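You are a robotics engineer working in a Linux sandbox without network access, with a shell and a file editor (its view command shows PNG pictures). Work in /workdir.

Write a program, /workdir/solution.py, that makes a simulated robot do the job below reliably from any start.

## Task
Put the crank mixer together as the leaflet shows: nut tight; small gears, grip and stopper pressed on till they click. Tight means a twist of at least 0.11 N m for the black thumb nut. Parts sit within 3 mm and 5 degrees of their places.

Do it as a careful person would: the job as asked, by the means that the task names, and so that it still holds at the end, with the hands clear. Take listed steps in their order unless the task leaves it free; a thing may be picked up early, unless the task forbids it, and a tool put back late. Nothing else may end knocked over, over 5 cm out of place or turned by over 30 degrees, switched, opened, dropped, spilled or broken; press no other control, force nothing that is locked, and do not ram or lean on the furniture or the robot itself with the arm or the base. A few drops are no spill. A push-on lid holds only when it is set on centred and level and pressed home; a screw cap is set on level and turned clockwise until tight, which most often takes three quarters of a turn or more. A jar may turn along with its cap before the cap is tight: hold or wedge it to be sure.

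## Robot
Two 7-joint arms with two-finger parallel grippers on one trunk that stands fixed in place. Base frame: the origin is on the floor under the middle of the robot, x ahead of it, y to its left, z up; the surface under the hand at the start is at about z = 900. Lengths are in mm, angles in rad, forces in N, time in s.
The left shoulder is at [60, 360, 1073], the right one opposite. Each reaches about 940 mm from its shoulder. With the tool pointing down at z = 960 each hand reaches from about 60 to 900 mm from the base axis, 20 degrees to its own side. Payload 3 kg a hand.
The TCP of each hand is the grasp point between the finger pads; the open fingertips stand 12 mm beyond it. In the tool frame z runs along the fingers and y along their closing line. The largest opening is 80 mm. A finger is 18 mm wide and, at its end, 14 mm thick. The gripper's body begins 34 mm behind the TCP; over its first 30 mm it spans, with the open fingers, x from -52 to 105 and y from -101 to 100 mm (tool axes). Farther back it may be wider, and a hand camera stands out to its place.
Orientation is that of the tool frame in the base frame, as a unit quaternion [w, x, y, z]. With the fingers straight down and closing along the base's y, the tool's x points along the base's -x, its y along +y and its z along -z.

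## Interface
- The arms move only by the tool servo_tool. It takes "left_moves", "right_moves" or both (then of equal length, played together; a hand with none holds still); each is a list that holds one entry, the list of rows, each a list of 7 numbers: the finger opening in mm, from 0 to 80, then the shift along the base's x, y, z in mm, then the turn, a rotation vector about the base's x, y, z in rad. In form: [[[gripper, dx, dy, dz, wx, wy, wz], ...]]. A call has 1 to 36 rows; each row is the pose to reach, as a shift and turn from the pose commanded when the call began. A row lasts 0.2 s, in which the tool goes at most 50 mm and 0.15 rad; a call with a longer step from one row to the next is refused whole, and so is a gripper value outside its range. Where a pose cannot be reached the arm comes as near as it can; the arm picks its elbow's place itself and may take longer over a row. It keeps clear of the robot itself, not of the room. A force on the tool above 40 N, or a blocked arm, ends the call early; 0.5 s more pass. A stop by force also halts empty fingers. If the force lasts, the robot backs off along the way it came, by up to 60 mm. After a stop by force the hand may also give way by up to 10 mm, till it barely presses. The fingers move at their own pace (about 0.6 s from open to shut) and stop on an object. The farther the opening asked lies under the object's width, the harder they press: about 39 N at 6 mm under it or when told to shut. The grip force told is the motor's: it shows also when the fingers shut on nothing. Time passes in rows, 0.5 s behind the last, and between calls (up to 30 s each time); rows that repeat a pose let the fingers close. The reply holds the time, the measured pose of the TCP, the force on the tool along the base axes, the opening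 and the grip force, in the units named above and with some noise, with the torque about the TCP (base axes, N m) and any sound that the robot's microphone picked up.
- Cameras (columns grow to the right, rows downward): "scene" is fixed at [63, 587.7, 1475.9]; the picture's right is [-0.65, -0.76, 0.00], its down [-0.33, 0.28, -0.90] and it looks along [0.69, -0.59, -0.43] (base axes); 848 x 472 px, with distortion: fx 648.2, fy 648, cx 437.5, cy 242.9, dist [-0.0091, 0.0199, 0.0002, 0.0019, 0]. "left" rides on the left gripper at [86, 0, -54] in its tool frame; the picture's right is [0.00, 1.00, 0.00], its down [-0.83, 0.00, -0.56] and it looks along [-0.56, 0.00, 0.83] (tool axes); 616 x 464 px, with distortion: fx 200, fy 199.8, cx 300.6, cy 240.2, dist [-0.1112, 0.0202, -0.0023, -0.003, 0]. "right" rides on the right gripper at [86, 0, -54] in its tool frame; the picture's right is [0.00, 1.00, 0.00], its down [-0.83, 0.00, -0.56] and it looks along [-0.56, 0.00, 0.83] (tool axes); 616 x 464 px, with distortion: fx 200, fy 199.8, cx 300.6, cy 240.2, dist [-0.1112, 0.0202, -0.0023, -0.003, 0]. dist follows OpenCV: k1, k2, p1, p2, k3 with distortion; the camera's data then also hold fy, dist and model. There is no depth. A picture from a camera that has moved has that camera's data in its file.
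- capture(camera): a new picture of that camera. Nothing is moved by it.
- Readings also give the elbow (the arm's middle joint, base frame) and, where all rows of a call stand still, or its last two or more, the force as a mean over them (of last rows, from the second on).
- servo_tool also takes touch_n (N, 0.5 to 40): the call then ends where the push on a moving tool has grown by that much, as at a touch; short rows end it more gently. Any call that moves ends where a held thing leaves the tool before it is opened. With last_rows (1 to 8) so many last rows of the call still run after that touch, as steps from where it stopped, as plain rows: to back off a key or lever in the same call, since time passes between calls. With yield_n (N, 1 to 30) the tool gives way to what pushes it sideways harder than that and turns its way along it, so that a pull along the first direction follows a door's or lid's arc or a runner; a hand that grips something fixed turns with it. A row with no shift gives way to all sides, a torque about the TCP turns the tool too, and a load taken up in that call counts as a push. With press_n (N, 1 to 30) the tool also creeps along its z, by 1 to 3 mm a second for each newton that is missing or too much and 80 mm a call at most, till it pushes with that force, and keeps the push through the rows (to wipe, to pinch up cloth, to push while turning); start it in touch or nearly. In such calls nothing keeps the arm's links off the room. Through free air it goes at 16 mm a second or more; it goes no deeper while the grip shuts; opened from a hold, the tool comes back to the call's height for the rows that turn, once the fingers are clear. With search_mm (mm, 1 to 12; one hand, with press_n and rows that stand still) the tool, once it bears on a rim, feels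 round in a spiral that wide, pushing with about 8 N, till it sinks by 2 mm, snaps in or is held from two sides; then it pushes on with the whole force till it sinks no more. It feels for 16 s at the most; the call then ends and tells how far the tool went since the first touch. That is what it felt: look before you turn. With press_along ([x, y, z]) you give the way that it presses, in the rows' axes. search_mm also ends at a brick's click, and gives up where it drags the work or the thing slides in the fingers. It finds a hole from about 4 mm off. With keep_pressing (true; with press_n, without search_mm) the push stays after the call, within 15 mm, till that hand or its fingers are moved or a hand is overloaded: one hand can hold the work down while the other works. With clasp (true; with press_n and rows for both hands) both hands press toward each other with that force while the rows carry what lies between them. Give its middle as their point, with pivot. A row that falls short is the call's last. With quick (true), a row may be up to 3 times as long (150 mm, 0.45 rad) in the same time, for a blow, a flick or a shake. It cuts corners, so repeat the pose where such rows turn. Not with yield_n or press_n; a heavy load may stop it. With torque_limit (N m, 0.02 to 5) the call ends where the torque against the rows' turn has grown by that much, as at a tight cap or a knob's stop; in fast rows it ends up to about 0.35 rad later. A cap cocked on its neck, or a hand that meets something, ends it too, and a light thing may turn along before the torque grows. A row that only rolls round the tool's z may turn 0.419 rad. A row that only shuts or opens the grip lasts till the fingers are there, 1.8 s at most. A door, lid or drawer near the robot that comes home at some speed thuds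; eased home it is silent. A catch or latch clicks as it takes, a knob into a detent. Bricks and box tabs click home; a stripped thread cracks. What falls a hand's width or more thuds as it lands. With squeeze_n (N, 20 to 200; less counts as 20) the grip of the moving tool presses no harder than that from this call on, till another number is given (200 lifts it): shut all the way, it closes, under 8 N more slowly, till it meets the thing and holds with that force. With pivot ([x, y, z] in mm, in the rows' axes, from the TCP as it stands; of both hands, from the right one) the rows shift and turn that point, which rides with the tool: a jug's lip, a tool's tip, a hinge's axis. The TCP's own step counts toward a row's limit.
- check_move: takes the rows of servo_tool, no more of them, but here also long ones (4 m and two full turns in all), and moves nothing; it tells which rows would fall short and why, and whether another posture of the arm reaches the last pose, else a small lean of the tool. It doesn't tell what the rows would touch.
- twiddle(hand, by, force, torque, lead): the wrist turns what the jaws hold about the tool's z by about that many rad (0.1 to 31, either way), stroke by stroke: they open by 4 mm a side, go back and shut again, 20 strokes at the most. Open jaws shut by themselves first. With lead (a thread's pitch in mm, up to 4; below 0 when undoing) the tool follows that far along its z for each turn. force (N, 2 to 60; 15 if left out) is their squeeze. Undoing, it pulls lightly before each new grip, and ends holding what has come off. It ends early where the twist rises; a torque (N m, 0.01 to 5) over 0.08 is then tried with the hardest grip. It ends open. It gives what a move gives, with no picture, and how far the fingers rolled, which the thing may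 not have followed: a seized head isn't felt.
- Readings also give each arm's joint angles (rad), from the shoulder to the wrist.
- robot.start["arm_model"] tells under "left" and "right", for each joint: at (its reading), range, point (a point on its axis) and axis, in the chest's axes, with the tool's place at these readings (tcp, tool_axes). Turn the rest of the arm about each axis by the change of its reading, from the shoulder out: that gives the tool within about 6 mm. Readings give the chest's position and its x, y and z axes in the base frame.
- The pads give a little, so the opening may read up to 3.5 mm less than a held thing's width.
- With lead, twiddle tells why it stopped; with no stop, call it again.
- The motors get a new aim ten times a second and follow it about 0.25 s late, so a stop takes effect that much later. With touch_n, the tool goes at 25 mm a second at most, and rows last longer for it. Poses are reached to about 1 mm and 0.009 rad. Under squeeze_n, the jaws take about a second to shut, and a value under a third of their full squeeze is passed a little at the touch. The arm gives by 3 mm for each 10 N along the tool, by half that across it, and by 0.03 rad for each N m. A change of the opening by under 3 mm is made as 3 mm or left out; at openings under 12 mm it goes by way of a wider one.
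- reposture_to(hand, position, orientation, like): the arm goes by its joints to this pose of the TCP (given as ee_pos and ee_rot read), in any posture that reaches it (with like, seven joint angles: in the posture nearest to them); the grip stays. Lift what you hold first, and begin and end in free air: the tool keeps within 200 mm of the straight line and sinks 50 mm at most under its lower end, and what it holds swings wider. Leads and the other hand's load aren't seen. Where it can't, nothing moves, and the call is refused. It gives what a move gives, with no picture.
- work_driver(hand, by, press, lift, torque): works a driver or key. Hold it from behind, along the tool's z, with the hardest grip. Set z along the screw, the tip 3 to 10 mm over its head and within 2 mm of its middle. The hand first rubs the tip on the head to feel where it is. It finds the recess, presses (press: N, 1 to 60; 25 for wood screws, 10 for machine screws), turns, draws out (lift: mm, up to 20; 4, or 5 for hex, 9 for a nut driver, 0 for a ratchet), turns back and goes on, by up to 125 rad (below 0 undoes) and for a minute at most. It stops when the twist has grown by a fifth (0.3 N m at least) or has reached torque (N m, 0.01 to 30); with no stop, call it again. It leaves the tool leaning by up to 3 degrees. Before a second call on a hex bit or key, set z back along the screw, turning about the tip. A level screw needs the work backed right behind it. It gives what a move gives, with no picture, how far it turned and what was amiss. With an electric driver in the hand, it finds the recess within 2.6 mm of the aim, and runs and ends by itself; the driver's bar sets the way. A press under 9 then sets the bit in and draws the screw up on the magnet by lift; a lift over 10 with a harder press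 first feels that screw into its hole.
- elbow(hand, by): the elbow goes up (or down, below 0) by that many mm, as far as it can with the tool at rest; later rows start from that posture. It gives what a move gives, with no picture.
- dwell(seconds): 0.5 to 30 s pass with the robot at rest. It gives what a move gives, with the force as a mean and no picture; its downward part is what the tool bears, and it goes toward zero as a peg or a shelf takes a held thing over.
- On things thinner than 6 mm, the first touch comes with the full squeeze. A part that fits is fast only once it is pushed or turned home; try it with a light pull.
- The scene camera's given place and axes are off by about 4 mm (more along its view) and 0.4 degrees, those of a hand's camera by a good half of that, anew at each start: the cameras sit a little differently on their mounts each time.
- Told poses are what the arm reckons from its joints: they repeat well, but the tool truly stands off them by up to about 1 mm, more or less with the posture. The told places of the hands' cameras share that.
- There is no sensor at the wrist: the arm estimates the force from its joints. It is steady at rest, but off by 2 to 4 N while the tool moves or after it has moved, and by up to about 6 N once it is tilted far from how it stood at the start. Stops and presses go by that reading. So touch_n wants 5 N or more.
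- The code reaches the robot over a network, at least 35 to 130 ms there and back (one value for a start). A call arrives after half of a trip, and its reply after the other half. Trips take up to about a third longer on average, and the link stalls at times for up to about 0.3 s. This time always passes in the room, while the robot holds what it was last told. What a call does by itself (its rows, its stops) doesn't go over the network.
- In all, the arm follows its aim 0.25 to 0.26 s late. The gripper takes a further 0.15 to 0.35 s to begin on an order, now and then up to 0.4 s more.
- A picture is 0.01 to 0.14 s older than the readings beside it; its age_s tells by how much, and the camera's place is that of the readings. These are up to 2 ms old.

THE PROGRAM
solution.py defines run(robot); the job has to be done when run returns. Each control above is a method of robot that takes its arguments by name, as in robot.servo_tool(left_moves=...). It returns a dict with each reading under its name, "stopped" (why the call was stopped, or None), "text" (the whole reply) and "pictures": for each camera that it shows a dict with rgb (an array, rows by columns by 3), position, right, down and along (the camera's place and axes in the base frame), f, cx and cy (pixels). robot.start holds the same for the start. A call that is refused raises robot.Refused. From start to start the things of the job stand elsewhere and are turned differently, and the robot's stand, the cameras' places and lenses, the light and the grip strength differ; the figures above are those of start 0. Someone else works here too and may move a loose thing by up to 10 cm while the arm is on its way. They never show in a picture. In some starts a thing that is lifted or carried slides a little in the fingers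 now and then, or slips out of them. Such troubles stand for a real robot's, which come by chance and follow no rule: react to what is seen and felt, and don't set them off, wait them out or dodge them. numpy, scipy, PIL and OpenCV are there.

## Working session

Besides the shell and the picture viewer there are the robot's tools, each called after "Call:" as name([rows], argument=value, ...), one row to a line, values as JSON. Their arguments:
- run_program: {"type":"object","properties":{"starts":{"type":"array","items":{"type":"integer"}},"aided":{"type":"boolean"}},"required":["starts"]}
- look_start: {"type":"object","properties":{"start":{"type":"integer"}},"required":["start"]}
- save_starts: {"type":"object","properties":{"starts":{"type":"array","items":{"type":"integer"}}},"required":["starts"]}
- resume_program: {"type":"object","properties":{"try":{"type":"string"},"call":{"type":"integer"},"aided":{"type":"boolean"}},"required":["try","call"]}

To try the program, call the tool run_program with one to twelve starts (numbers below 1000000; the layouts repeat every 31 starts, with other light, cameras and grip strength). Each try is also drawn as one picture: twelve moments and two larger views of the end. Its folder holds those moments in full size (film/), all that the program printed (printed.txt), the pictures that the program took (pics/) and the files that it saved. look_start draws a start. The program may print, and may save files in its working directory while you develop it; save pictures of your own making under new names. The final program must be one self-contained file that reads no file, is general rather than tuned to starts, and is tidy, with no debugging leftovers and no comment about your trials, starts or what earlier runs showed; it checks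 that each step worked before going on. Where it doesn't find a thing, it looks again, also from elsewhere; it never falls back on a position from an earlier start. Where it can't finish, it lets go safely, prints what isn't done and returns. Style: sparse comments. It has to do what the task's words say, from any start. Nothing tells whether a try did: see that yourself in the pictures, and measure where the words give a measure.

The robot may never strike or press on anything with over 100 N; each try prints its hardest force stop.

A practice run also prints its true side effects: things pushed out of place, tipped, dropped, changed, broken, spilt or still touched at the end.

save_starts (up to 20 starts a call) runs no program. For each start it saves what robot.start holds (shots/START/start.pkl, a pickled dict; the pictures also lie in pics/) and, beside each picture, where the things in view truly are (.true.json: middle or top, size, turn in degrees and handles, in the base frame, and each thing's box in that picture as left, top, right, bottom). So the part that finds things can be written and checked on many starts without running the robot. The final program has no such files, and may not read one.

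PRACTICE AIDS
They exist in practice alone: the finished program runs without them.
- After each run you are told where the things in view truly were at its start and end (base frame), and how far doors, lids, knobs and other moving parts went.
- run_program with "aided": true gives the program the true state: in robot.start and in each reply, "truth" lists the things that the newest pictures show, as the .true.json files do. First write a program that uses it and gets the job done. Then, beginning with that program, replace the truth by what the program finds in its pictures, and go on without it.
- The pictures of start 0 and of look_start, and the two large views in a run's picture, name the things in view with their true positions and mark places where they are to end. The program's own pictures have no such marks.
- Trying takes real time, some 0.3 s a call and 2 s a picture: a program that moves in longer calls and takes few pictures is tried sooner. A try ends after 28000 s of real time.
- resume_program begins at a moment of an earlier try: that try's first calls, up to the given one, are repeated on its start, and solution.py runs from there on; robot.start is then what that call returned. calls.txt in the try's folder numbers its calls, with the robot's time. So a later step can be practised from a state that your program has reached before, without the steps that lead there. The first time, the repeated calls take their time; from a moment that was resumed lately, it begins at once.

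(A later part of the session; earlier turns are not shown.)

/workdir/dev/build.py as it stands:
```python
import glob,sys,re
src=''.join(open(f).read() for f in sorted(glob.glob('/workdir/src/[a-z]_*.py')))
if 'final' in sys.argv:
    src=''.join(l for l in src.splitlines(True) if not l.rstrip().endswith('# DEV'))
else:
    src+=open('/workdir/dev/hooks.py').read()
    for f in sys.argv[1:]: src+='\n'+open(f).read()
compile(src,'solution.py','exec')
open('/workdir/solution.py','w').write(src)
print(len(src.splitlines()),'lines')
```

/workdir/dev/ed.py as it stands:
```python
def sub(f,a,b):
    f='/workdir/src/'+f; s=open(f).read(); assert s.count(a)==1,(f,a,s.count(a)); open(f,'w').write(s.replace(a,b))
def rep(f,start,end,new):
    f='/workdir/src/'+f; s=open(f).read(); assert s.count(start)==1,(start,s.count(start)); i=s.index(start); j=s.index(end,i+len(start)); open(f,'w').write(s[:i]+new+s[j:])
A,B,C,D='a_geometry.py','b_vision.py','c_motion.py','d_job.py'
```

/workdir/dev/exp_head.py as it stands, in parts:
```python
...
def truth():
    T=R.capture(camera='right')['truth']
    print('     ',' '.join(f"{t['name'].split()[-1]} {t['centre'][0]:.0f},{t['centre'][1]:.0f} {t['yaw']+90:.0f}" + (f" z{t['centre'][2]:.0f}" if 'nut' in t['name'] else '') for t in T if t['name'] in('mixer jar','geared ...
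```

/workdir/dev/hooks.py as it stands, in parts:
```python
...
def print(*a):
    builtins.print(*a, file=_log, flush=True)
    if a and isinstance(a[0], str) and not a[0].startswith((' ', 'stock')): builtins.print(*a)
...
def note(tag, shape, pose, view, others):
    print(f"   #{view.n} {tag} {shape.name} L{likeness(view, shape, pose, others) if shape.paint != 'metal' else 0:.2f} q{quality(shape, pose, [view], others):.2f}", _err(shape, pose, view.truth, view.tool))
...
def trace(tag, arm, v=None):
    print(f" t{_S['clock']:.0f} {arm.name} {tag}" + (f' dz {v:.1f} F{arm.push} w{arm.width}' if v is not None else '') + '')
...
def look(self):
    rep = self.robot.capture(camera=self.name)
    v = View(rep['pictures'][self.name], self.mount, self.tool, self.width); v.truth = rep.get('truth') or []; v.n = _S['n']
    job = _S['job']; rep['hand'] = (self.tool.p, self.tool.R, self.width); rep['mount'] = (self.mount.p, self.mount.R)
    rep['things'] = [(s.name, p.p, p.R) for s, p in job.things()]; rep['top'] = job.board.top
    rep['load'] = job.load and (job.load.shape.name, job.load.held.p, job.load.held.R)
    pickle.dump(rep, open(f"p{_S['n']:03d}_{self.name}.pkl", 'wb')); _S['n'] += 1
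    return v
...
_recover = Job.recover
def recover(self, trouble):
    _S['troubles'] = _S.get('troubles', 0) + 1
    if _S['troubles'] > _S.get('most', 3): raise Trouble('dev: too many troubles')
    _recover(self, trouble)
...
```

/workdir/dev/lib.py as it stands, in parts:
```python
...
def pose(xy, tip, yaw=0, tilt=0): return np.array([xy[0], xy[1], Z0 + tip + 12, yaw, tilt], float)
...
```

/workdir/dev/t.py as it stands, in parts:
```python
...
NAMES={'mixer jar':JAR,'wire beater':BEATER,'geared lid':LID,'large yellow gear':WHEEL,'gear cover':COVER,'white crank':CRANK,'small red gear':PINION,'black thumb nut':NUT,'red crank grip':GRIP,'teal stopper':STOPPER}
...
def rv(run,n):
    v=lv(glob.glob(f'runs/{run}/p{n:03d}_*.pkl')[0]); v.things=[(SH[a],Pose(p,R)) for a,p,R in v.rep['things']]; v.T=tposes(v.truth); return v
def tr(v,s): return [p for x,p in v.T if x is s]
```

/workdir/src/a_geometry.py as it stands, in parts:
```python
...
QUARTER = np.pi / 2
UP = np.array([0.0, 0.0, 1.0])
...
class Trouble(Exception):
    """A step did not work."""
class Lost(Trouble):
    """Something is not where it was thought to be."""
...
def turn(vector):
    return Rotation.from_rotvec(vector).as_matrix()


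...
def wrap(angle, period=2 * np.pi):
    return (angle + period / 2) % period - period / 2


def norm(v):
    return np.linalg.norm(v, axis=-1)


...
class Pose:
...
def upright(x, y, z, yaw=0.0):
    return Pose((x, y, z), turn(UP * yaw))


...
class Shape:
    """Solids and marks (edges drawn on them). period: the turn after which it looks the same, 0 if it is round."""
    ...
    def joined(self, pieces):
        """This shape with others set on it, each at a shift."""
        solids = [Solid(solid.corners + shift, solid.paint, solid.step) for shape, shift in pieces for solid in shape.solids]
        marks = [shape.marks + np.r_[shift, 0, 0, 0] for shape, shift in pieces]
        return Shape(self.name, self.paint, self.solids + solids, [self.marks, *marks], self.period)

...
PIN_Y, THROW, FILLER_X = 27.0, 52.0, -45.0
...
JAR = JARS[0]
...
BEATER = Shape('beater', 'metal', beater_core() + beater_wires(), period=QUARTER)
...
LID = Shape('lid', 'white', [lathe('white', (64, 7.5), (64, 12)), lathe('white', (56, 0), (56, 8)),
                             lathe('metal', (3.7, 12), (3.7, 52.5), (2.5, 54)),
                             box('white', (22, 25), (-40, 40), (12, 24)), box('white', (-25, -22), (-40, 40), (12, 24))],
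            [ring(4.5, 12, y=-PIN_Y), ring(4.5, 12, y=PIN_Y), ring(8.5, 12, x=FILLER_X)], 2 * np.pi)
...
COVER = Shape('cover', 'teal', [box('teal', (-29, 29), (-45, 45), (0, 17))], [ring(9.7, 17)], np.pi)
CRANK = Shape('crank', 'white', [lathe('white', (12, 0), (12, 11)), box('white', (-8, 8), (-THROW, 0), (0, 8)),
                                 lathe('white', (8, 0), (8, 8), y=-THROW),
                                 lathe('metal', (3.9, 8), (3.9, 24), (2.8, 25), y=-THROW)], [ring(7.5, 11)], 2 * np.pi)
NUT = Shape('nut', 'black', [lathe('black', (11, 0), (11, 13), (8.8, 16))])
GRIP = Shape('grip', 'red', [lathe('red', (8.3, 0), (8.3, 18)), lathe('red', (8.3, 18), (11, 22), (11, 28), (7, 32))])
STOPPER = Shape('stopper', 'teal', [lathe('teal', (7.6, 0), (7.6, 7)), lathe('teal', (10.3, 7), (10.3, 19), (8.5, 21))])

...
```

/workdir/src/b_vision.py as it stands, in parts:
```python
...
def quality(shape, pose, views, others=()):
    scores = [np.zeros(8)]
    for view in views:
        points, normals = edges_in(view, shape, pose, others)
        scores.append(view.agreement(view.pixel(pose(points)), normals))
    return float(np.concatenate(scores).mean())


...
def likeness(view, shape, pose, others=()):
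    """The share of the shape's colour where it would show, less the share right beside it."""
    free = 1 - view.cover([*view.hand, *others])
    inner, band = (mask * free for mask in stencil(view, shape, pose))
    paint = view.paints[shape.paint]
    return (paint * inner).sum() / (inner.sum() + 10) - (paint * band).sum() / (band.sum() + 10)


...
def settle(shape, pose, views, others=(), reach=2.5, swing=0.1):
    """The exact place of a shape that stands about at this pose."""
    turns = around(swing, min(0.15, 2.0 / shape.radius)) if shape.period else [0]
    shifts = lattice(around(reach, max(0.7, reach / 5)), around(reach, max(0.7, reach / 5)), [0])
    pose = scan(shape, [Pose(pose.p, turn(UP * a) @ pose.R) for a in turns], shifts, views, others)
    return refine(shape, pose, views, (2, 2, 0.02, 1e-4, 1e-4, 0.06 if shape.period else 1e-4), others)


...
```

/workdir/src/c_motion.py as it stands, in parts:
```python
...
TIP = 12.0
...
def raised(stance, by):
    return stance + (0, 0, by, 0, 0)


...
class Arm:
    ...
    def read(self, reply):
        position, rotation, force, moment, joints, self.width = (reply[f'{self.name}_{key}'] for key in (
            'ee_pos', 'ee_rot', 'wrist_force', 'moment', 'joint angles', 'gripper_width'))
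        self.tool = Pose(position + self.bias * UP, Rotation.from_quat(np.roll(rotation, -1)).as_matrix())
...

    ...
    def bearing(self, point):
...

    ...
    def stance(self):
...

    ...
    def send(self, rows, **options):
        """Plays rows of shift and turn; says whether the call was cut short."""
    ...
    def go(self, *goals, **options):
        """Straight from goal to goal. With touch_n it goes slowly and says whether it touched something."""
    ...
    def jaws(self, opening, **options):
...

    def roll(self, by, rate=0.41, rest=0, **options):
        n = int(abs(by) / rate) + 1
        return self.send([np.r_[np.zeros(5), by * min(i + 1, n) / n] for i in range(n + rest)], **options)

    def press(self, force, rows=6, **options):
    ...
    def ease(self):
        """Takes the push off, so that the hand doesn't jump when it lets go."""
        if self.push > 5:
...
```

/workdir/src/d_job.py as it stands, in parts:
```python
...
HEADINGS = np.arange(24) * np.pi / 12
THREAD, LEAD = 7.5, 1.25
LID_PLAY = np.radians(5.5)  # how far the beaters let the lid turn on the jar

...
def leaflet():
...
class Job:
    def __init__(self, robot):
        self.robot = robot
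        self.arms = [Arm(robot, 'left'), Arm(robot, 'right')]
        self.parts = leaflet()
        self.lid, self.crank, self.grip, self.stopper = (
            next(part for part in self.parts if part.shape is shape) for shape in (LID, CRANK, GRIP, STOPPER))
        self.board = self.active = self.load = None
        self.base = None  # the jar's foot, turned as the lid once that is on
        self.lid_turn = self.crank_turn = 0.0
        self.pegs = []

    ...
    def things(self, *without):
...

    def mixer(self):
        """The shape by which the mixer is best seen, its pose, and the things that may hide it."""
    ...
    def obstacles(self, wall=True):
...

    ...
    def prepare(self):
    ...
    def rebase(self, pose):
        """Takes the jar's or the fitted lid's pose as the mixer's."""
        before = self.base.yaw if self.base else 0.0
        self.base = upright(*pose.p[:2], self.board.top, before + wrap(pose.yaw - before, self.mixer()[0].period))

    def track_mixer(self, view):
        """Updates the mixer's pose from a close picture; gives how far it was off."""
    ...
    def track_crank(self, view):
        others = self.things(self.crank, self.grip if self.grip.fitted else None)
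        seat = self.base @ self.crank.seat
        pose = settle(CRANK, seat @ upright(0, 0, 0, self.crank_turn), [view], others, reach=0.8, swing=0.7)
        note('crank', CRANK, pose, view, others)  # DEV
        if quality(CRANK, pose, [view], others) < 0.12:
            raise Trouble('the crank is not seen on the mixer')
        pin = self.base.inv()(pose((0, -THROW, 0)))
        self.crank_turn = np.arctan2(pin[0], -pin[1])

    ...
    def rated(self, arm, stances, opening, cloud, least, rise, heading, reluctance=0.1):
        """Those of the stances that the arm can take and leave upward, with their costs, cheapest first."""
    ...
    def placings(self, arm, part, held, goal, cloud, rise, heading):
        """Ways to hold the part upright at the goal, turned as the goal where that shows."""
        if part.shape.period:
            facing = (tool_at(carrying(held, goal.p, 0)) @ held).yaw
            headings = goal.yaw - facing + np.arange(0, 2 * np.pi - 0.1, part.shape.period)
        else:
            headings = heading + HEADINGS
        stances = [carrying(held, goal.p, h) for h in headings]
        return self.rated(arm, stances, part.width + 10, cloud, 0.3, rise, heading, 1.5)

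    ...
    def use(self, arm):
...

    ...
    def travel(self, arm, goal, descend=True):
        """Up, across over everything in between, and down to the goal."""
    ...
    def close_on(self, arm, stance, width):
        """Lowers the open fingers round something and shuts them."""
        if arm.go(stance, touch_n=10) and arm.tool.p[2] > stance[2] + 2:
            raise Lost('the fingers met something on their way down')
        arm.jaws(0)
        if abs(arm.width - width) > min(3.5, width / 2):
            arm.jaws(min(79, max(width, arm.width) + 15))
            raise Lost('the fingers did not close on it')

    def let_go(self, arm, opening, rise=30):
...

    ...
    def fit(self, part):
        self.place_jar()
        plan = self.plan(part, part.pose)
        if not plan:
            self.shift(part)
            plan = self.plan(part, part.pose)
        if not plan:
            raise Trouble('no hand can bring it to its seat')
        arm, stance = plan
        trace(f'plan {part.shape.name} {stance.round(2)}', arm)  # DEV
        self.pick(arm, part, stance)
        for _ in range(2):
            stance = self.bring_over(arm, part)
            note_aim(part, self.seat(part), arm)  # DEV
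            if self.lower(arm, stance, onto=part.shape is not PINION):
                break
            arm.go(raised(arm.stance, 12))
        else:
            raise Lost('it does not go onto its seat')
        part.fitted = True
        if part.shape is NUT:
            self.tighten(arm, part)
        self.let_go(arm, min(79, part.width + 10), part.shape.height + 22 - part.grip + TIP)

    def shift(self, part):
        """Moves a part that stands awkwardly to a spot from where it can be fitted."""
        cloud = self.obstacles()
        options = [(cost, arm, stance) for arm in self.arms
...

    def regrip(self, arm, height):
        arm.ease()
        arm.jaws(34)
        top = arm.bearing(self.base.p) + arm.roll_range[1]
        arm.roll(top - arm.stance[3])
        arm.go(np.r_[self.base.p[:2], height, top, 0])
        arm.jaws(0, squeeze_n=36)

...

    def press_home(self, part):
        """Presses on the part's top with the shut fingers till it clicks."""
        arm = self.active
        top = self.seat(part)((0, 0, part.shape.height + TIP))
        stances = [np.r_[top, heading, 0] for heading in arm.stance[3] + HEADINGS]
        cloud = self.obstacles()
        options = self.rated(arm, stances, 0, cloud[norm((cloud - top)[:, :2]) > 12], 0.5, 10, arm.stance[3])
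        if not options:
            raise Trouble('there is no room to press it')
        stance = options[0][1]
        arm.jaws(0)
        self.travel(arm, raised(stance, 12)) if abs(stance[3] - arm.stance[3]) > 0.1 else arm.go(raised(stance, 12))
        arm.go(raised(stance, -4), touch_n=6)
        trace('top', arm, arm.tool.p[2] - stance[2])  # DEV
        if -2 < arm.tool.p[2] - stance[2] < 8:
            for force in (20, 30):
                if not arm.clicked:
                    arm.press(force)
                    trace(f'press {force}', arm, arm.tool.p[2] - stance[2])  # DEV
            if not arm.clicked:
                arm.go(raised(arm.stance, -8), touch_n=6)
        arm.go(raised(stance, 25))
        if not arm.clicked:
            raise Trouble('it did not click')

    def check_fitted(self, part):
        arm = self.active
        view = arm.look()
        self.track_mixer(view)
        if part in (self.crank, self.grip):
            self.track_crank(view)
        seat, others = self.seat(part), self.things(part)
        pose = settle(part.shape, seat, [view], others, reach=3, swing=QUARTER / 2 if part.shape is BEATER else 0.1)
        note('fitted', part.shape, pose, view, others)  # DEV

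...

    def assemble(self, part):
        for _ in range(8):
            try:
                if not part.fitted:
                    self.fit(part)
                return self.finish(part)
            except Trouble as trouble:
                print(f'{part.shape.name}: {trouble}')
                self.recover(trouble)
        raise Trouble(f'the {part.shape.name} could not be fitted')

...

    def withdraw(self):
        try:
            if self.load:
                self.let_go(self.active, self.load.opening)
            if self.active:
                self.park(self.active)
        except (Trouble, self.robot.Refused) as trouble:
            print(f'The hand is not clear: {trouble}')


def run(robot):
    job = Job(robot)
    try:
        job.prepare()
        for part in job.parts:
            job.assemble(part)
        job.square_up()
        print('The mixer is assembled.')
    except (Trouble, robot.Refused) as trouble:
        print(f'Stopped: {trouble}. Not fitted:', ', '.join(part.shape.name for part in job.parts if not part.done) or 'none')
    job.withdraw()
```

View /workdir/start0/pics/000_scene.png

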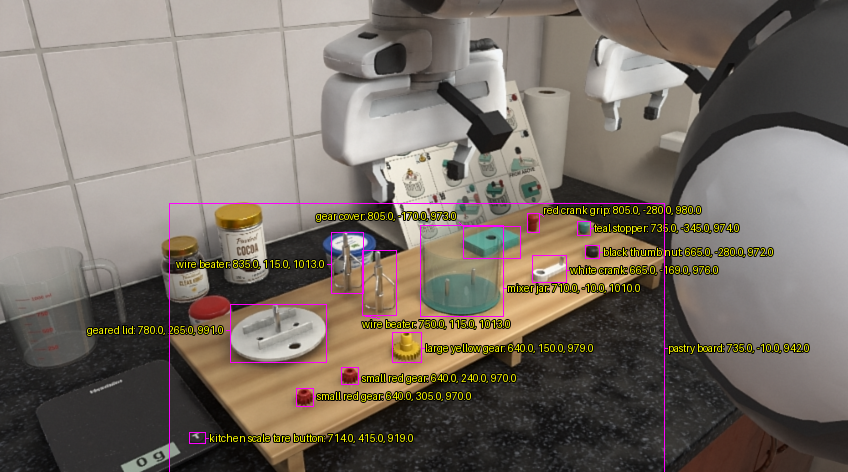

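```bash
cd /workdir && ls runs | tail -40 && ls runs/017_start10 | head -20 && cat runs/017_start10/log.txt | cut -c1-170
```

```text
002_start1
004_start0
005_start15
006_start15
007_start27
008_start0
009_start0
010_start0
011_start0
012_start0
013_start0
014_start2
014_start3
014_start5
014_start8
015_start2
015_start8
016_start2
016_start4
016_start6
017_start10
017_start11
017_start7
017_start9
018_start7
019_start7
020_start7
calls.txt
film
film.png
log.txt
p000_left.pkl
p001_left.pkl
p002_right.pkl
p003_right.pkl
p004_left.pkl
p005_left.pkl
p006_left.pkl
p007_left.pkl
p008_left.pkl
p009_left.pkl
p010_left.pkl
p011_left.pkl
p012_left.pkl
p013_left.pkl
p014_left.pkl
p015_left.pkl
stock top 964.2 bias -0.2 missing [] cpu 17: beater err [-2.3 -0.8  0.2] yaw 2.8
 t34 left plan beater [ 698.06  114.46 1042.7    -1.57    0.  ]
   #4 check jar L0.81 q0.39 err [ 0.  -0.5  0.2] yaw -0.0
   #4 part beater L0.00 q0.36 err [-0.3 -0.2  0.2] yaw -0.3
   #5 part beater L0.00 q0.36 err [-0.3 -0.4  0.2] yaw 0.1
   #7 hold q0.36 steady q0.43  err [ 0.3 -0.9  0.7] yaw 0.5
   #7 track jar L0.92 q0.49 err [ 0.1 -0.7  0.2] yaw -0.5
   #8 hold q0.36 steady q0.42  err [-0.4  0.4  0.2] yaw 0.5
   #8 track jar L0.89 q0.48 err [ 0.1 -0.1  0.2] yaw -0.2
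   aim off [ 0.2 -0.7] stance [ 659.85  -37.2  1086.37   -1.58    0.  ]
 t76 left lower dz -0.3 F0.7 w10.7
   #9 track jar L0.88 q0.40 err [ 0.2 -0.3  0.2] yaw -0.0
   #9 fitted beater L0.00 q0.35 err [-0.3 -0.3  0.2] yaw -0.8
 t78 left plan beater [ 782.74  114.16 1042.7     0.      0.  ]
   #10 check jar L0.73 q0.47 err [-0.3  1.2  0.2] yaw -0.0
   #10 part beater L0.00 q0.31 err [-0.1 -0.2  0.2] yaw 0.8
   #11 part beater L0.00 q0.30 err [-0.1 -0.2  0.2] yaw 0.5
   #13 hold q0.31 steady q0.39  err [-0.3 -0.4  1. ] yaw 0.2
   #13 track jar L0.68 q0.39 err [-0.4 -0.3  0.2] yaw 0.1
   #14 hold q0.31 steady q0.35  err [ 0.   0.  -0.1] yaw 0.3
   #14 track jar L0.56 q0.42 err [-0.4 -0.2  0.2] yaw -0.3
   aim off [ 0.1 -0.4] stance [ 659.9    17.52 1085.27   -1.58   -0.  ]
 t100 left lower dz -0.1 F2.4 w10.7
   #15 track jar L0.53 q0.35 err [-0.5 -0.4  0.2] yaw -0.5
   #15 fitted beater L0.00 q0.29 err [-0.5 -0.2  0.2] yaw 0.0
 t103 left plan lid [ 729.46  263.72 1004.2    -3.14    0.  ]
   #16 check jar L0.73 q0.45 err [-0.3 -1.9  0.2] yaw -0.5
   #16 part lid L0.95 q0.64 err [-0.2  0.2  0.2] yaw -0.2
   #17 part lid L0.94 q0.67 err [0.  0.2 0.2] yaw 0.1
   #19 hold q0.59 steady q0.54  err [ 0.6 -0.3  0.8] yaw 0.6
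   #19 check jar L0.39 q0.55 err [-0.3 -0.5  0.2] yaw -0.5
   aim off [0.1 0.3] stance [ 660.43   -9.52 1118.35   -3.16    0.  ]
 t120 left lower dz 0.1 F2.2 w7.2
   #20 track lid L0.98 q0.65 err [ 0.  -0.4  0.2] yaw 0.1
   #20 fitted lid L0.98 q0.65 err [ 0.  -0.4  0.2] yaw 0.1
 t123 left plan small gear [590.03 239.45 982.2   -2.36   0.  ]
   #21 check jar L0.72 q0.53 err [-0.2 -1.3  0.2] yaw -0.9
   #21 part small gear L0.88 q0.53 err [-0.2 -0.3  0.2]
   #22 part small gear L0.91 q0.50 err [-0.4  0.1  0.2]
   #24 hold q0.42 steady q0.39  err [-0.3 -0.3 -0.4]
   #24 track lid L0.94 q0.59 err [-0.4 -0.   0.2] yaw 0.1
   #25 hold q0.42 steady q0.36  err [ 0.2 -0.3  0.1]
   #25 track lid L0.90 q0.56 err [-0.4  0.   0.2] yaw -0.1
   aim off [ 0.2 -0.1] stance [ 659.87  -36.63 1096.23   -2.35   -0.  ]
 t139 left lower dz 0.4 F1.5 w15.5
 t147 left top dz 1.1 F2.0 w0.0
   t148.6 ! heard: snap
 t149 left press 20 dz -0.1 F18.8 w0.0
   #26 track lid L0.95 q0.60 err [-0.1  0.4  0.2] yaw -1.1
   #26 fitted small gear L0.00 q0.44 err [-0.8 -0.1 -0.3]
 t150 left plan small gear [590.31 304.51 982.2   -1.57   0.  ]
   #27 check jar L0.76 q0.49 err [-1.5 -1.   0.2] yaw -1.1
   #27 part small gear L0.84 q0.50 err [-0.3 -0.5  0.2]
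   #28 part small gear L0.91 q0.48 err [-0.7 -0.3  0.2]
   #30 hold q0.36 steady q0.39  err [-0.6 -0.5  0.7]
   #30 track lid L0.96 q0.62 err [ 0.5 -0.2  0.2] yaw -1.7
   #31 hold q0.36 steady q0.26  err [-0.6 -0.3  0.4]
   #31 track lid L0.76 q0.54 err [-0.2  0.5  0.2] yaw -1.2
   aim off [ 0.7 -0.3] stance [ 661.26   17.65 1096.32   -1.57    0.  ]
 t168 left lower dz 0.3 F0.6 w15.7
 t175 left top dz 1.1 F1.6 w0.0
   t176.3 ! heard: snap
 t176 left press 20 dz -0.2 F19.4 w0.0
   #32 track lid L0.83 q0.63 err [-0.3 -0.6  0.2] yaw -1.5
   #32 fitted small gear L0.00 q0.46 err [-0.7 -0.1 -0.3]
 t177 left plan large gear [589.29 149.77 994.7   -1.57   0.  ]
   #33 check jar L0.67 q0.53 err [ 1.1 -2.7  0.2] yaw -1.5
   #33 part large gear L0.91 q0.38 err [-0.6 -0.7  0.2]
   #34 part large gear L0.92 q0.37 err [-1.5 -0.2  0.2]
   #36 hold q0.39 steady q0.36  err [-1.3 -0.3  0.2]
   #36 track lid L0.95 q0.56 err [-0.4 -0.7  0.2] yaw -1.1
   aim off [ 0.5 -0. ] stance [ 659.41   -9.65 1139.74   -1.57   -0.  ]
 t195 left lower dz -0.5 F1.4 w13.1
   #37 track lid L0.93 q0.52 err [-0.3 -0.1  0.2] yaw -0.3
   #37 fitted large gear L0.00 q0.19 err [-0.1 -0.6  0.2]
 t197 right plan cover [ 753.64 -169.44  979.2     1.57    0.  ]
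   #38 check jar L0.75 q0.53 err [-0.7 -0.6  0.2] yaw -0.3
   #38 part cover L0.95 q0.75 err [-0.1 -0.   0.2] yaw 0.0
   #39 part cover L0.94 q0.75 err [ 0.2 -0.1  0.2] yaw 0.1
   #41 hold q0.69 steady q0.58  err [0.5 0.3 0.9] yaw -0.1
   #41 track lid L0.98 q0.59 err [-0.2  0.   0.2] yaw 0.3
   aim off [ 0.8 -0.2] stance [ 660.22  -11.07 1123.68    1.58    0.  ]
 t221 right lower dz 0.1 F0.8 w57.3
   #42 track lid L0.94 q0.67 err [-0.1 -0.3  0.2] yaw 1.0
   #42 fitted cover L0.73 q0.66 err [ 0.6 -0.5  0.2] yaw 0.6
 t223 right plan crank [ 614.03 -144.58  978.2     1.57    0.  ]
   #43 check jar L0.72 q0.60 err [-1.1  0.4  0.2] yaw 1.0
   #43 part crank L0.91 q0.68 err [-0.9  0.2  0.2] yaw 0.2
   #44 part crank L0.90 q0.68 err [0.  0.2 0.2] yaw 0.2
   #46 hold q0.55 steady q0.52  err [-0.1  0.4  0.8] yaw 0.1
   #46 track lid L0.93 q0.71 err [-0.3  0.   0.2] yaw 0.8
   aim off [ 0.6 -0.5] stance [ 660.08  -11.1  1123.28    1.58   -0.  ]
 t240 right lower dz 0.7 F0.7 w23.0
   #47 track lid L0.93 q0.67 err [-0.6 -0.3  0.2] yaw 0.7
   #47 crank crank L0.00 q0.50 err [0.7 0.8 0.2] yaw 0.3
   #47 fitted crank L0.00 q0.50 err [0.8 0.8 0.2] yaw 0.3
 t242 right plan nut [ 614.11 -279.68  980.2     1.57    0.  ]
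   #48 check jar L0.77 q0.57 err [-2.3  1.1  0.2] yaw 0.7
   #48 part nut L0.78 q0.69 err [-0.2  0.   0.2]
   #49 part nut L0.82 q0.73 err [-0.3  0.1  0.2]
   #51 hold q0.61 steady q0.53  err [-0.3 -0.4  0.2]
   #51 track lid L0.93 q0.67 err [-0.  -0.3  0.2] yaw 0.9
   aim off [ 0.1 -0.2] stance [ 660.31  -11.21 1125.17    1.57   -0.  ]
 t261 right lower dz -0.2 F0.8 w21.1
 t263 right stroke 33.8 dz -0.6 F3.1 w21.1
 t274 right stroke 28.6 dz -1.7 F2.8 w21.1
 t284 right stroke 23.4 dz -1.9 F2.9 w21.1
 t295 right stroke 18.2 dz -3.6 F4.8 w21.1
 t306 right stroke 13.0 dz -5.6 F1.2 w21.1
 t316 right stroke 7.7 dz -6.0 F4.0 w21.1
 t327 right stroke 2.5 dz -6.9 F2.6 w21.0
 t335 right stroke 0.0 dz -7.4 F5.0 w21.0
 t350 right tighten [0.35, 0.23, 0.13, 0.23] dz -10.3 F18.6 w21.0
   #52 track lid L0.90 q0.67 err [-0.7  0.4  0.2] yaw 0.8
   #53 track lid L0.92 q0.68 err [-1.   0.5  0.2] yaw 0.2
   #53 fitted nut L0.00 q0.68 err [-0.6  0.2 -0.3]
 t357 right plan grip [ 753.41 -279.46  993.2     2.36    0.  ]
   #54 check jar L0.34 q0.52 err [-2.8  0.2  0.2] yaw -2.8
   #54 part grip L0.86 q0.54 err [-0.7 -0.3  0.2]
   #55 part grip L0.94 q0.64 err [-0.2 -0.1  0.2]
   #57 hold q0.56 steady q0.58  err [0.1 0.5 0.1]
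   #57 track lid L0.90 q0.64 err [-1.1  0.4  0.2] yaw 2.0
   #57 crank crank L0.00 q0.40 err [0.2 0.9 0.2] yaw 0.8
   aim off [ 0.1 -0. ] stance [ 658.01  -64.43 1138.08    2.36    0.  ]
 t375 right lower dz 0.6 F1.0 w20.8
 t381 right top dz 2.3 F1.0 w0.0
   t382.6 ! heard: snap
 t383 right press 20 dz 0.5 F19.5 w0.0
   #58 track lid L0.88 q0.66 err [-0.9  0.6  0.2] yaw 0.5
   #58 crank crank L0.00 q0.38 err [ 2.  -1.2  0.2] yaw -3.5
   #58 fitted grip L0.00 q0.64 err [ 0.8 -0.2 -0.8]
 t384 right plan stopper [ 684.13 -344.65  989.32    3.14   -0.3 ]
   #59 check jar L0.70 q0.52 err [-0.9  2.1  0.2] yaw -2.5
   #59 part stopper L0.82 q0.60 err [-0.3  0.1  0.2]
   #60 part stopper L0.94 q0.64 err [-0.6 -0.3  0.2]
   #62 hold q0.48 steady q0.37  err [-0.1 -0.2  0.2]
   #62 track lid L0.94 q0.69 err [-0.4  0.4  0.2] yaw -0.1
   #63 hold q0.48 steady q0.40  err [-0.4 -0.1 -0.1]
   #63 track lid L0.89 q0.68 err [-0.5  0.5  0.2] yaw -0.2
   aim off [-0.2  0.2] stance [ 615.97   -8.94 1093.46    3.14   -0.3 ]
 t404 right lower dz 0.2 F1.7 w19.8
 t412 right top dz 1.6 F1.6 w0.0
 t414 right press 20 dz 1.2 F20.2 w0.0
   t415.3 ! heard: snap
 t415 right press 30 dz 0.3 F30.7 w0.0
   #64 track lid L0.95 q0.65 err [-0.7  0.2  0.2] yaw 0.3
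   #64 fitted stopper L0.66 q0.54 err [ 0.  -0.6  0.2]
   #65 track lid L0.96 q0.70 err [-0.8 -0.2  0.2] yaw -0.7
   #65 crank crank L0.00 q0.39 err [-0.8 -0.7  0.2] yaw 1.6
 t422 right square lid -3.1 crank 2.8
   #66 track lid L0.96 q0.69 err [-0.5  0.3  0.2] yaw -0.4
   #66 crank crank L0.00 q0.39 err [-0.3 -0.6  0.2] yaw 2.4
 t433 right square lid -0.7 crank 2.6
   #67 track lid L0.95 q0.68 err [-0.7  0.3  0.2] yaw -0.3
   #67 crank crank L0.00 q0.38 err [-0.8 -0.   0.2] yaw 1.8
 t444 right square lid -0.6 crank 1.0
The mixer is assembled.
```

```bash
cd /workdir && cat > /tmp/e1.py <<'EOF'
exec(open('/workdir/dev/ed.py').read())
rep(D,"    def regrip(self, arm, height):","    def press_home(",'''    def surround_nut(self, arm):
        """Opens the fingers, winds the wrist back and sets them round the nut."""
        arm.ease()
        arm.jaws(34)
        heading = arm.bearing(self.base.p) + arm.roll_range[1]
        height = self.nut.seat.p[2] + self.nut.grip + 1.5 + self.unscrewed * LEAD / (2 * np.pi)
        if norm(arm.tool.p - self.base((0, 0, height))) > 10:
            self.travel(arm, np.r_[self.base((0, 0, height + 20)), heading, 0])
        arm.roll(heading - arm.stance[3])
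        arm.go(np.r_[self.base((0, 0, height)), heading, 0])

    def screw(self, arm):
        """One stroke of the wrist down the nut's thread."""
        stroke = min(self.unscrewed, arm.stance[3] - arm.bearing(self.base.p) - arm.roll_range[0])
        arm.roll(-stroke, press_n=4)
        self.unscrewed -= stroke
        trace(f'stroke {self.unscrewed:.1f}', arm, arm.tool.p[2] - self.board.top)  # DEV

    def tighten(self):
        """Screws the nut down, then turns on till the wrist feels the twist. Bearing down keeps the jar from turning."""
        arm = self.active
        for _ in range(24):
            self.surround_nut(arm)
            if self.unscrewed > 0:
                arm.shut_on(self.nut.width)
                self.screw(arm)
                continue
            start = arm.stance
            idle = arm.mean_twist()
            arm.go(start)
            arm.shut_on(self.nut.width)
            twist = arm.mean_twist(press_n=5) - idle
            trace(f'twist {twist:.3f} idle {idle:.3f}', arm, arm.tool.p[2] - self.board.top)  # DEV
            if twist >= TIGHT:
                return self.let_go(arm, 34)
            self.unscrewed = 1.5 * (twist < TIGHT / 2)
        raise Trouble('it does not come tight')

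''')
sub(D,'''        part.fitted = True
        if part.shape is NUT:
            self.tighten(arm, part)
        self.let_go(arm, min(79, part.width + 10), part.shape.height + 22 - part.grip + TIP)
''','''        part.fitted = True
        if part is self.nut:
            self.base = upright(*(arm.tool @ part.held).p[:2], self.board.top, self.base.yaw)
            self.unscrewed = 2 * np.pi * THREAD / LEAD + 0.15
            self.screw(arm)
        else:
            self.let_go(arm, min(79, part.width + 10), part.shape.height + 22 - part.grip + TIP)
''')
sub(D,'''        arm.jaws(0)
        if abs(arm.width - width) > min(3.5, width / 2):
            arm.jaws(min(79, max(width, arm.width) + 15))
            raise Lost('the fingers did not close on it')
''','''        arm.shut_on(width)
''')
sub(C,'''    def roll(self, by''','''    def shut_on(self, width):
        self.jaws(0)
        if abs(self.width - width) > min(3.5, width / 2):
            self.jaws(min(79, max(width, self.width) + 15))
            raise Lost('the fingers did not close on it')

    def roll(self, by''')
sub(C,'''    def roll(self, by, rate=0.41, rest=0, **options):
        n = int(abs(by) / rate) + 1
        return self.send([np.r_[np.zeros(5), by * min(i + 1, n) / n] for i in range(n + rest)], **options)
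''','''    def roll(self, by, **options):
        n = int(abs(by) / 0.41) + 1
        self.send([np.r_[np.zeros(5), by * (i + 1) / n] for i in range(n)], **options)

    def mean_twist(self, **options):
        """The torque against turning clockwise. A single reading is too rough, so this is the mean over many steps."""
        twists = []
        for _ in range(16):
            self.roll(-0.035, **options)
            twists.append(self.twist)
        return np.mean(twists[2:])
''')
sub(D,"THREAD, LEAD = 7.5, 1.25\nLID_PLAY = np.radians(5.5)","THREAD, LEAD, TIGHT = 7.5, 1.25, 0.11\nLID_PLAY = np.radians(6)")
sub(D,'''        self.lid, self.crank, self.grip, self.stopper = (
            next(part for part in self.parts if part.shape is shape) for shape in (LID, CRANK, GRIP, STOPPER))
''','''        self.lid, self.cover, self.crank, self.nut, self.grip = (
            next(part for part in self.parts if part.shape is shape) for shape in (LID, COVER, CRANK, NUT, GRIP))
''')
sub(D,"        self.lid_turn = self.crank_turn = 0.0\n","        self.lid_turn = self.crank_turn = 0.0  # of the lid on the jar, and of the crank on the lid\n        self.unscrewed = 0.0\n")
sub(D,'''        before = self.base.yaw if self.base else 0.0
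        self.base = upright(*pose.p[:2], self.board.top, before + wrap(pose.yaw - before, self.mixer()[0].period))
''','''        before = self.base or Pose()
        turned = wrap(pose.yaw - before.yaw, self.mixer()[0].period)
        self.base = upright(*pose.p[:2], self.board.top, before.yaw + turned)
        if self.lid.fitted and norm(self.base.p - before.p) < 15:
            self.lid_turn = np.clip(self.lid_turn + turned, -LID_PLAY, LID_PLAY)
''')
EOF
python3 /tmp/e1.py && cat > /tmp/t1.py <<'EOF'
exec(open('/workdir/dev/t.py').read())
CR=CRANK.joined([(GRIP,(0,-THROW,8))])
for run in ('017_start10','017_start9','017_start11','016_start2','016_start4'):
    log=open(f'runs/{run}/log.txt').read()
    ns=[int(n) for n in re.findall(r'#(\d+) crank crank',log)]
    for n in ns:
        v=rv(run,n)
        tg=tr(v,GRIP); tc=tr(v,CRANK); tl=tr(v,LID)
        th={s.name:p for s,p in v.things}
        if not tg or not tl or abs(th['grip'].p[2]-v.rep['top']-122)>0.5: continue
        others=[(s,p) for s,p in v.things if s not in (CRANK,GRIP)]
        seat=th['crank']
        a=settle(CR,seat,[v],others,reach=0.8,swing=0.7)
        g=settle(GRIP,Pose(a((0,-THROW,8))),[v],others+[(CRANK,a)],reach=4)
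        print(run,n,'compound pin err',(a((0,-THROW,8))-tg[0].p)[:2],'yaw',np.degrees(a.yaw-tc[0].yaw).round(1),'q',round(quality(CR,a,[v],others),2),'| grip err',(g.p-tg[0].p)[:2],'q',round(quality(GRIP,g,[v],others),2), 'true', tg[0].p, np.degrees(tc[0].yaw).round(1), np.degrees(tl[0].yaw).round(1))
EOF
python3 /tmp/t1.py
```

```text
017_start10 58 compound pin err [-0.49  0.83] yaw -0.4 q 0.55 | grip err [-0.37  0.69] q 0.64 true [ 657.  -64. 1087.] -3.0 -3.0
017_start10 65 compound pin err [0.54 0.23] yaw 0.5 q 0.59 | grip err [0.41 0.18] q 0.63 true [ 657.  -64. 1087.] -3.0 -3.0
017_start10 66 compound pin err [-0.01 -0.2 ] yaw 0.4 q 0.59 | grip err [-0.08 -0.22] q 0.62 true [ 659.  -64. 1087.] -1.0 -1.0
017_start10 67 compound pin err [-0.27  0.1 ] yaw 0.3 q 0.6 | grip err [-0.34  0.07] q 0.63 true [ 658.  -65. 1087.] -2.0 -1.0
017_start9 58 compound pin err [-0.11  0.12] yaw -0.3 q 0.55 | grip err [ 0.03 -0.03] q 0.62 true [ 655.  -12. 1087.] -5.0 -5.0
017_start9 65 compound pin err [ 0.54 -0.85] yaw -0.2 q 0.58 | grip err [ 0.45 -0.85] q 0.6 true [ 656.  -13. 1087.] -4.0 -5.0
017_start11 65 compound pin err [0.23 0.75] yaw 0.0 q 0.6 | grip err [0.11 0.68] q 0.64 true [ 657. -113. 1087.] -3.0 -5.0
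017_start11 79 compound pin err [ 0.29 -0.34] yaw -0.1 q 0.55 | grip err [ 0.17 -0.35] q 0.6 true [ 657. -113. 1087.] -3.0 -5.0
```

```bash
cd /workdir && cat > /tmp/t2.py <<'EOF'
exec(open('/workdir/dev/t.py').read())
for run,ns in (('017_start10',(20,47,53,67)),('017_start9',(20,47,53,65)),('017_start11',(79,))):
  for n in ns:
    v=rv(run,n)
    j=[t for t in v.truth if t['name']=='mixer jar'][0]
    print(run,n,'jar',j['centre'],j['yaw']+90,' | '.join(f"{t['name'].split()[-1]} {(np.array(t['centre'])-j['centre'])[:2].astype(int)} {t['yaw']-j['yaw']:.0f} t{t['tilt']:.0f}" for t in v.truth if t['name'] in NAMES and t is not j and norm((np.array(t['centre'])-j['centre'])[:2])<70))
print(v.truth[0])
EOF
python3 /tmp/t2.py
```

```text
017_start10 20 jar [660.0, -10.0, 1010.0] 0.0 beater [ 0 27] 269 t0 | beater [  0 -27] 0 t0 | lid [0 0] -1 t0
017_start10 47 jar [660.0, -10.0, 1010.0] 0.0 beater [ 0 27] 270 t0 | beater [  0 -27] 0 t0 | lid [ 0 -1] 0 t0 | gear [ 0 -1] 0 t0 | cover [ 0 -2] 0 t0 | crank [  1 -26] 0 t1 | gear [ 0 27] 1 t0 | gear [  0 -27] 0 t0
017_start10 53 jar [660.0, -10.0, 1010.0] 0.0 beater [ 1 26] 269 t1 | beater [  0 -28] -1 t1 | lid [ 0 -1] -3 t0 | gear [ 0 -2] -3 t0 | cover [ 0 -2] -3 t0 | crank [ -1 -26] -3 t1 | gear [ 1 26] 1 t1 | gear [ -1 -28] 0 t1 | nut [ 0 -1] -3 t0
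017_start10 67 jar [660.0, -10.0, 1010.0] 0.0 beater [ 0 26] 269 t1 | beater [  0 -28] -1 t1 | lid [ 0 -2] -1 t0 | gear [ 0 -2] -1 t0 | cover [ 0 -2] -1 t0 | crank [ -1 -27] -2 t1 | gear [ 0 26] 1 t1 | gear [  0 -28] 0 t1 | nut [ 0 -2] -1 t0 | grip [ -2 -55] 0 t1 | stopper [-45  -1] 3 t0
017_start9 20 jar [660.0, 40.0, 1010.0] 0.0 beater [ 0 27] 0 t0 | beater [  0 -27] 0 t0 | lid [1 0] 0 t0
017_start9 47 jar [660.0, 40.0, 1010.0] 0.0 beater [ 0 27] 0 t0 | beater [  0 -27] 0 t0 | lid [0 0] 0 t0 | gear [ 0 -1] 0 t0 | cover [0 0] 0 t0 | crank [  0 -25] 0 t1 | gear [ 0 27] 0 t0 | gear [  0 -27] 0 t0
017_start9 53 jar [660.0, 40.0, 1010.0] 0.0 beater [ 1 27] -1 t1 | beater [ -1 -27] -1 t1 | lid [0 0] -5 t0 | gear [0 0] -5 t0 | cover [0 0] -6 t0 | crank [ -2 -24] -4 t1 | gear [ 2 27] -2 t1 | gear [ -2 -27] 0 t1 | nut [0 0] -5 t0
017_start9 65 jar [660.0, 40.0, 1010.0] 0.0 beater [ 1 27] -1 t1 | beater [ -1 -27] -1 t1 | lid [0 0] -5 t0 | gear [ 0 -1] -5 t0 | cover [ 0 -1] -5 t0 | crank [ -2 -25] -4 t1 | gear [ 2 27] -2 t1 | gear [ -2 -27] 0 t1 | nut [0 0] -5 t0 | grip [ -4 -53] 1 t1 | stopper [-45   4] 0 t0
017_start11 79 jar [660.0, -60.0, 1010.0] 0.0 beater [ 1 27] 269 t1 | beater [ -1 -27] -5 t1 | lid [0 0] -5 t0 | gear [0 0] -5 t0 | cover [ 1 -1] -5 t0 | crank [ -1 -25] -3 t1 | gear [ 2 26] 0 t1 | gear [ -2 -27] 0 t1 | nut [0 0] -6 t0 | grip [ -3 -53] 8 t1 | stopper [-45   3] -3 t0
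{'name': 'mixer jar', 'centre': [660.0, -60.0, 1010.0], 'size': [126.0, 126.0, 92.0], 'yaw': -90.0, 'tilt': 0, 'foot_top_z': [964.0, 1056.0]}
```

```bash
cd /workdir && cat > /tmp/t3.py <<'EOF'
exec(open('/workdir/dev/t.py').read())
import collections
res=collections.defaultdict(list)
L=leaflet()
for run in ('017_start10','017_start9','017_start11','017_start7','016_start2','016_start4','016_start6'):
    log=open(f'runs/{run}/log.txt').read()
    items=re.findall(r'#(\d+) fitted ([a-z ]+?) L',log)
    if len(items)>11: print(run,items); continue
    for k,(n,name) in enumerate(items):
        v=rv(run,int(n)); base=v.things[0][1]
        for j,tag in ((k,'here'),(k+1,'absent')):
            if j>=11: continue
            part=L[j]; seat=base@part.seat
            if tag=='here': seat=v.things[j+1][1]
            others=[t for i,t in enumerate(v.things) if i!=j+1 and i<=k+1]
            pose=settle(part.shape,seat,[v],others,reach=2,swing=QUARTER/2 if part.shape is BEATER else 0.1)
            q=quality(part.shape,pose,[v],others)
            above=[t for i,t in enumerate(v.things) if j+1<i<=k+1]
            l=likeness(v,part.shape,pose,[]) if part.shape is not BEATER else 0
            res[part.shape.name,tag].append(f'{q:.2f}/{l:.2f}')
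for k in sorted(res): print(k,*res[k])
EOF
python3 /tmp/t3.py
```

```text
('beater', 'absent') 0.02/0.00 0.02/0.00 0.03/0.00 0.07/0.00 0.02/0.00 0.03/0.00 0.01/0.00
('beater', 'here') 0.35/0.00 0.29/0.00 0.32/0.00 0.23/0.00 0.39/0.00 0.32/0.00 0.43/0.00 0.35/0.00 0.36/0.00 0.29/0.00 0.32/0.00 0.23/0.00 0.36/0.00 0.28/0.00
('cover', 'absent') 0.18/-0.00 0.16/-0.00 0.20/-0.00 0.15/0.00 0.14/0.00
('cover', 'here') 0.66/0.88 0.63/0.87 0.60/0.87 0.63/0.88 0.64/0.87
('crank', 'absent') -0.01/-0.03 0.02/-0.02 -0.01/-0.02 0.01/-0.04 0.03/-0.01
('crank', 'here') 0.50/0.64 0.53/0.60 0.46/0.62 0.51/0.60 0.52/0.64
('grip', 'absent') 0.04/0.00 0.09/0.00 0.13/0.00 0.07/0.00
('grip', 'here') 0.64/0.93 0.62/0.91 0.64/0.95 0.59/0.89
('large gear', 'absent') 0.26/0.00 0.24/0.00 0.20/0.00 0.21/0.00 0.15/0.00 0.18/0.00 0.20/0.00
('large gear', 'here') 0.17/0.78 0.23/0.74 0.18/0.75 0.15/0.73 0.15/0.76
('lid', 'absent') 0.20/-0.08 0.17/-0.05 0.16/0.00 0.21/-0.05 0.19/-0.09 0.18/-0.03 0.14/0.01
('lid', 'here') 0.65/0.95 0.63/0.90 0.66/0.93 0.63/0.96 0.65/0.94 0.59/0.92 0.60/0.92
('nut', 'absent') 0.18/0.01 0.30/0.00 0.18/0.02 0.19/0.03 0.28/0.01
('nut', 'here') 0.68/0.49 0.65/0.62 0.63/0.33 0.65/0.67
('small gear', 'absent') 0.04/0.00 0.10/0.00 0.13/0.00 0.06/0.00 0.06/0.00 0.00/0.00 0.10/0.00 0.00/0.00 0.14/0.00 0.11/0.00 0.03/0.00 0.06/0.00 0.11/0.00 0.10/0.00
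('small gear', 'here') 0.45/0.31 0.46/0.82 0.48/0.15 0.43/0.73 0.47/0.91 0.44/0.83 0.48/0.89 0.41/0.75 0.47/0.19 0.47/0.74 0.46/0.23 0.43/0.74 0.45/0.24 0.43/0.83
('stopper', 'absent') 0.02/-0.08 0.06/-0.09 0.10/-0.10 0.03/0.00
('stopper', 'here') 0.54/0.68 0.54/0.56 0.57/0.71
```

```bash
cd /workdir && cat > /tmp/e2.py <<'EOF'
exec(open('/workdir/dev/ed.py').read())
sub(A,"STOPPER = Shape(","CRANK_WITH_GRIP = CRANK.joined([(GRIP, (0, -THROW, 8))])\nSTOPPER = Shape(")
sub(D,'''        others = self.things(self.crank, self.grip if self.grip.fitted else None)
        seat = self.base @ self.crank.seat
        pose = settle(CRANK, seat @ upright(0, 0, 0, self.crank_turn), [view], others, reach=0.8, swing=0.7)
        note('crank', CRANK, pose, view, others)  # DEV
        if quality(CRANK, pose, [view], others) < 0.12:
''','''        shape = CRANK_WITH_GRIP if self.grip.fitted else CRANK
        others = self.things(self.crank, self.grip if self.grip.fitted else None)
        pose = settle(shape, self.seat(self.crank), [view], others, reach=0.8, swing=0.7)
        note('crank', shape, pose, view, others)  # DEV
        if quality(shape, pose, [view], others) < 0.12:
''')
rep(D,"    def check_fitted(self, part):","    def recover(",'''    def seen_fitted(self, part, view):
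        self.track_mixer(view)
        if part is self.crank:
            self.track_crank(view)
        shape, others = part.shape, self.things(part)
        pose = settle(shape, self.seat(part), [view], others, reach=2, swing=QUARTER / 2 if shape is BEATER else 0.1)
        fit = quality(shape, pose, [view], others)
        note(f'fitted {fit + (shape is not BEATER and likeness(view, shape, pose)):.2f}', shape, pose, view, others)  # DEV
        return fit > 0.14 if shape is BEATER else fit + likeness(view, shape, pose) > 0.45

    def finish(self, part):
        if part is self.nut:
            self.tighten()
        if not (self.seen_fitted(part, self.active.look()) or self.seen_fitted(part, self.look_from(QUARTER / 2))):
            part.fitted = False
            raise Lost('it is not on its seat')
        if part.clicks:
            self.press_home(part)
        part.done = True

    def assemble(self, part):
        if not part.fitted:
            self.fit(part)
        self.finish(part)

    def look_from(self, heading):
        """A picture of the mixer from aslant above, which also shows the near edge of the jar's foot."""
        arm = self.active
        arm.opening = 79
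        self.travel(arm, np.r_[self.base.p + turn(UP * heading) @ (-40, 0, 190), heading, 0])
        return arm.look()

    def inspect(self):
        """Measures how the lid and the crank are turned, and gives the way from the lid's axis to the jar's."""
        offset = np.zeros(3)
        for heading in sorted((-QUARTER / 2, QUARTER / 2), key=lambda heading: abs(heading - self.active.stance[3])):
            view = self.look_from(heading)
            self.track_mixer(view)
            if heading > 0:
                self.track_crank(view)
            way, others = turn(UP * heading)[:, 0], self.things(JAR)
            jar = settle(JAR, self.base, [view], others, reach=3, swing=0)
            note('foot', JAR, jar, view, others)  # DEV
            if quality(JAR, jar, [view], others) > 0.2:
                offset += way * ((jar.p - self.base.p) @ way)
        return offset

    def nudge(self, part, stances, by, shift=0.0):
        """Grips a fitted part in one of the stances, turns it about the mixer's axis and shifts it."""
        cloud = self.obstacles()
        options = [(cost + 2 * (arm is not self.active), arm, stance) for arm in self.arms
                   for cost, stance in self.rated(arm, stances, part.opening, cloud, 1.5, 35, arm.stance[3])]
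        if not options:
            raise Trouble(f'the {part.shape.name} is out of reach')
        _, arm, stance = min(options, key=lambda option: option[0])
        self.use(arm)
        arm.opening = part.opening
        self.travel(arm, raised(stance, 22))
        self.close_on(arm, stance, part.width)
        arm.go(*[np.r_[self.base.p + turn(UP * by * k) @ (stance[:3] - self.base.p) + shift * k, stance[3] + by * k, stance[4]]
                 for k in (1 / 3, 2 / 3, 1)], touch_n=15)
        self.let_go(arm, part.width + 12, 35)

    def square_up(self):
        """The lid has play on the jar, and turning the nut drags it and the crank round: both are set straight."""
        for tolerance in (1, 1, 1.2, 1.4, 1.6, 2):
            offset = self.inspect()
            swing = self.grip.fitted * (self.crank_turn + self.lid_turn / 2)
            trace(f'square lid {np.degrees(self.lid_turn):.1f} crank {np.degrees(self.crank_turn):.1f} offset {offset}', self.active)  # DEV
            if max(abs(self.lid_turn) / 0.028, norm(offset) / 1.2) > tolerance:
                stances = [np.r_[self.base((0, y, 116)), self.base.yaw + side, 0]
                           for y in (0, 12, 25) for side in (QUARTER, -QUARTER)]
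                self.nudge(self.cover, stances, -self.lid_turn, offset)
            elif abs(swing) / 0.025 > tolerance:
                stances = [np.r_[self.seat(self.grip)((0, 0, self.grip.grip)), heading, 0] for heading in HEADINGS]
                self.nudge(self.grip, stances, -swing)
            else:
                return
        if self.grip.fitted:
            raise Trouble('the lid and the crank do not stay straight')

''')
rep(D,"    def assemble(self, part):\n        for _ in range(8):","    def withdraw(",'''    def persist(self, name, tries, step, *arguments):
        for _ in range(tries):
            try:
                return step(*arguments)
            except Trouble as trouble:
                print(f'{name}: {trouble}')
                self.recover(trouble)
        raise Trouble(f'gave up on the {name}')

    def carry_out(self):
        self.prepare()
        for part in self.parts:
            self.persist(part.shape.name, 8, self.assemble, part)
            if part in (self.nut, self.parts[-1]):
                self.persist('alignment', 3, self.square_up)

''')
sub(D,'''        job.prepare()
        for part in job.parts:
            job.assemble(part)
        job.square_up()
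''','''        job.carry_out()
''')
sub(D,"        return self.rated(arm, stances, part.width + 10, cloud, 0.3, rise, heading, 1.5)","        return self.rated(arm, stances, part.width + 10, cloud, 0.3, rise, heading, 3 if part.shape is BEATER else 1.5)")
EOF
python3 /tmp/e2.py && python3 dev/build.py && sed -i "s/_S.get('most', 3)/_S.get('most', 6)/" dev/hooks.py && python3 dev/build.py
```

```text
1525 lines
1525 lines
```

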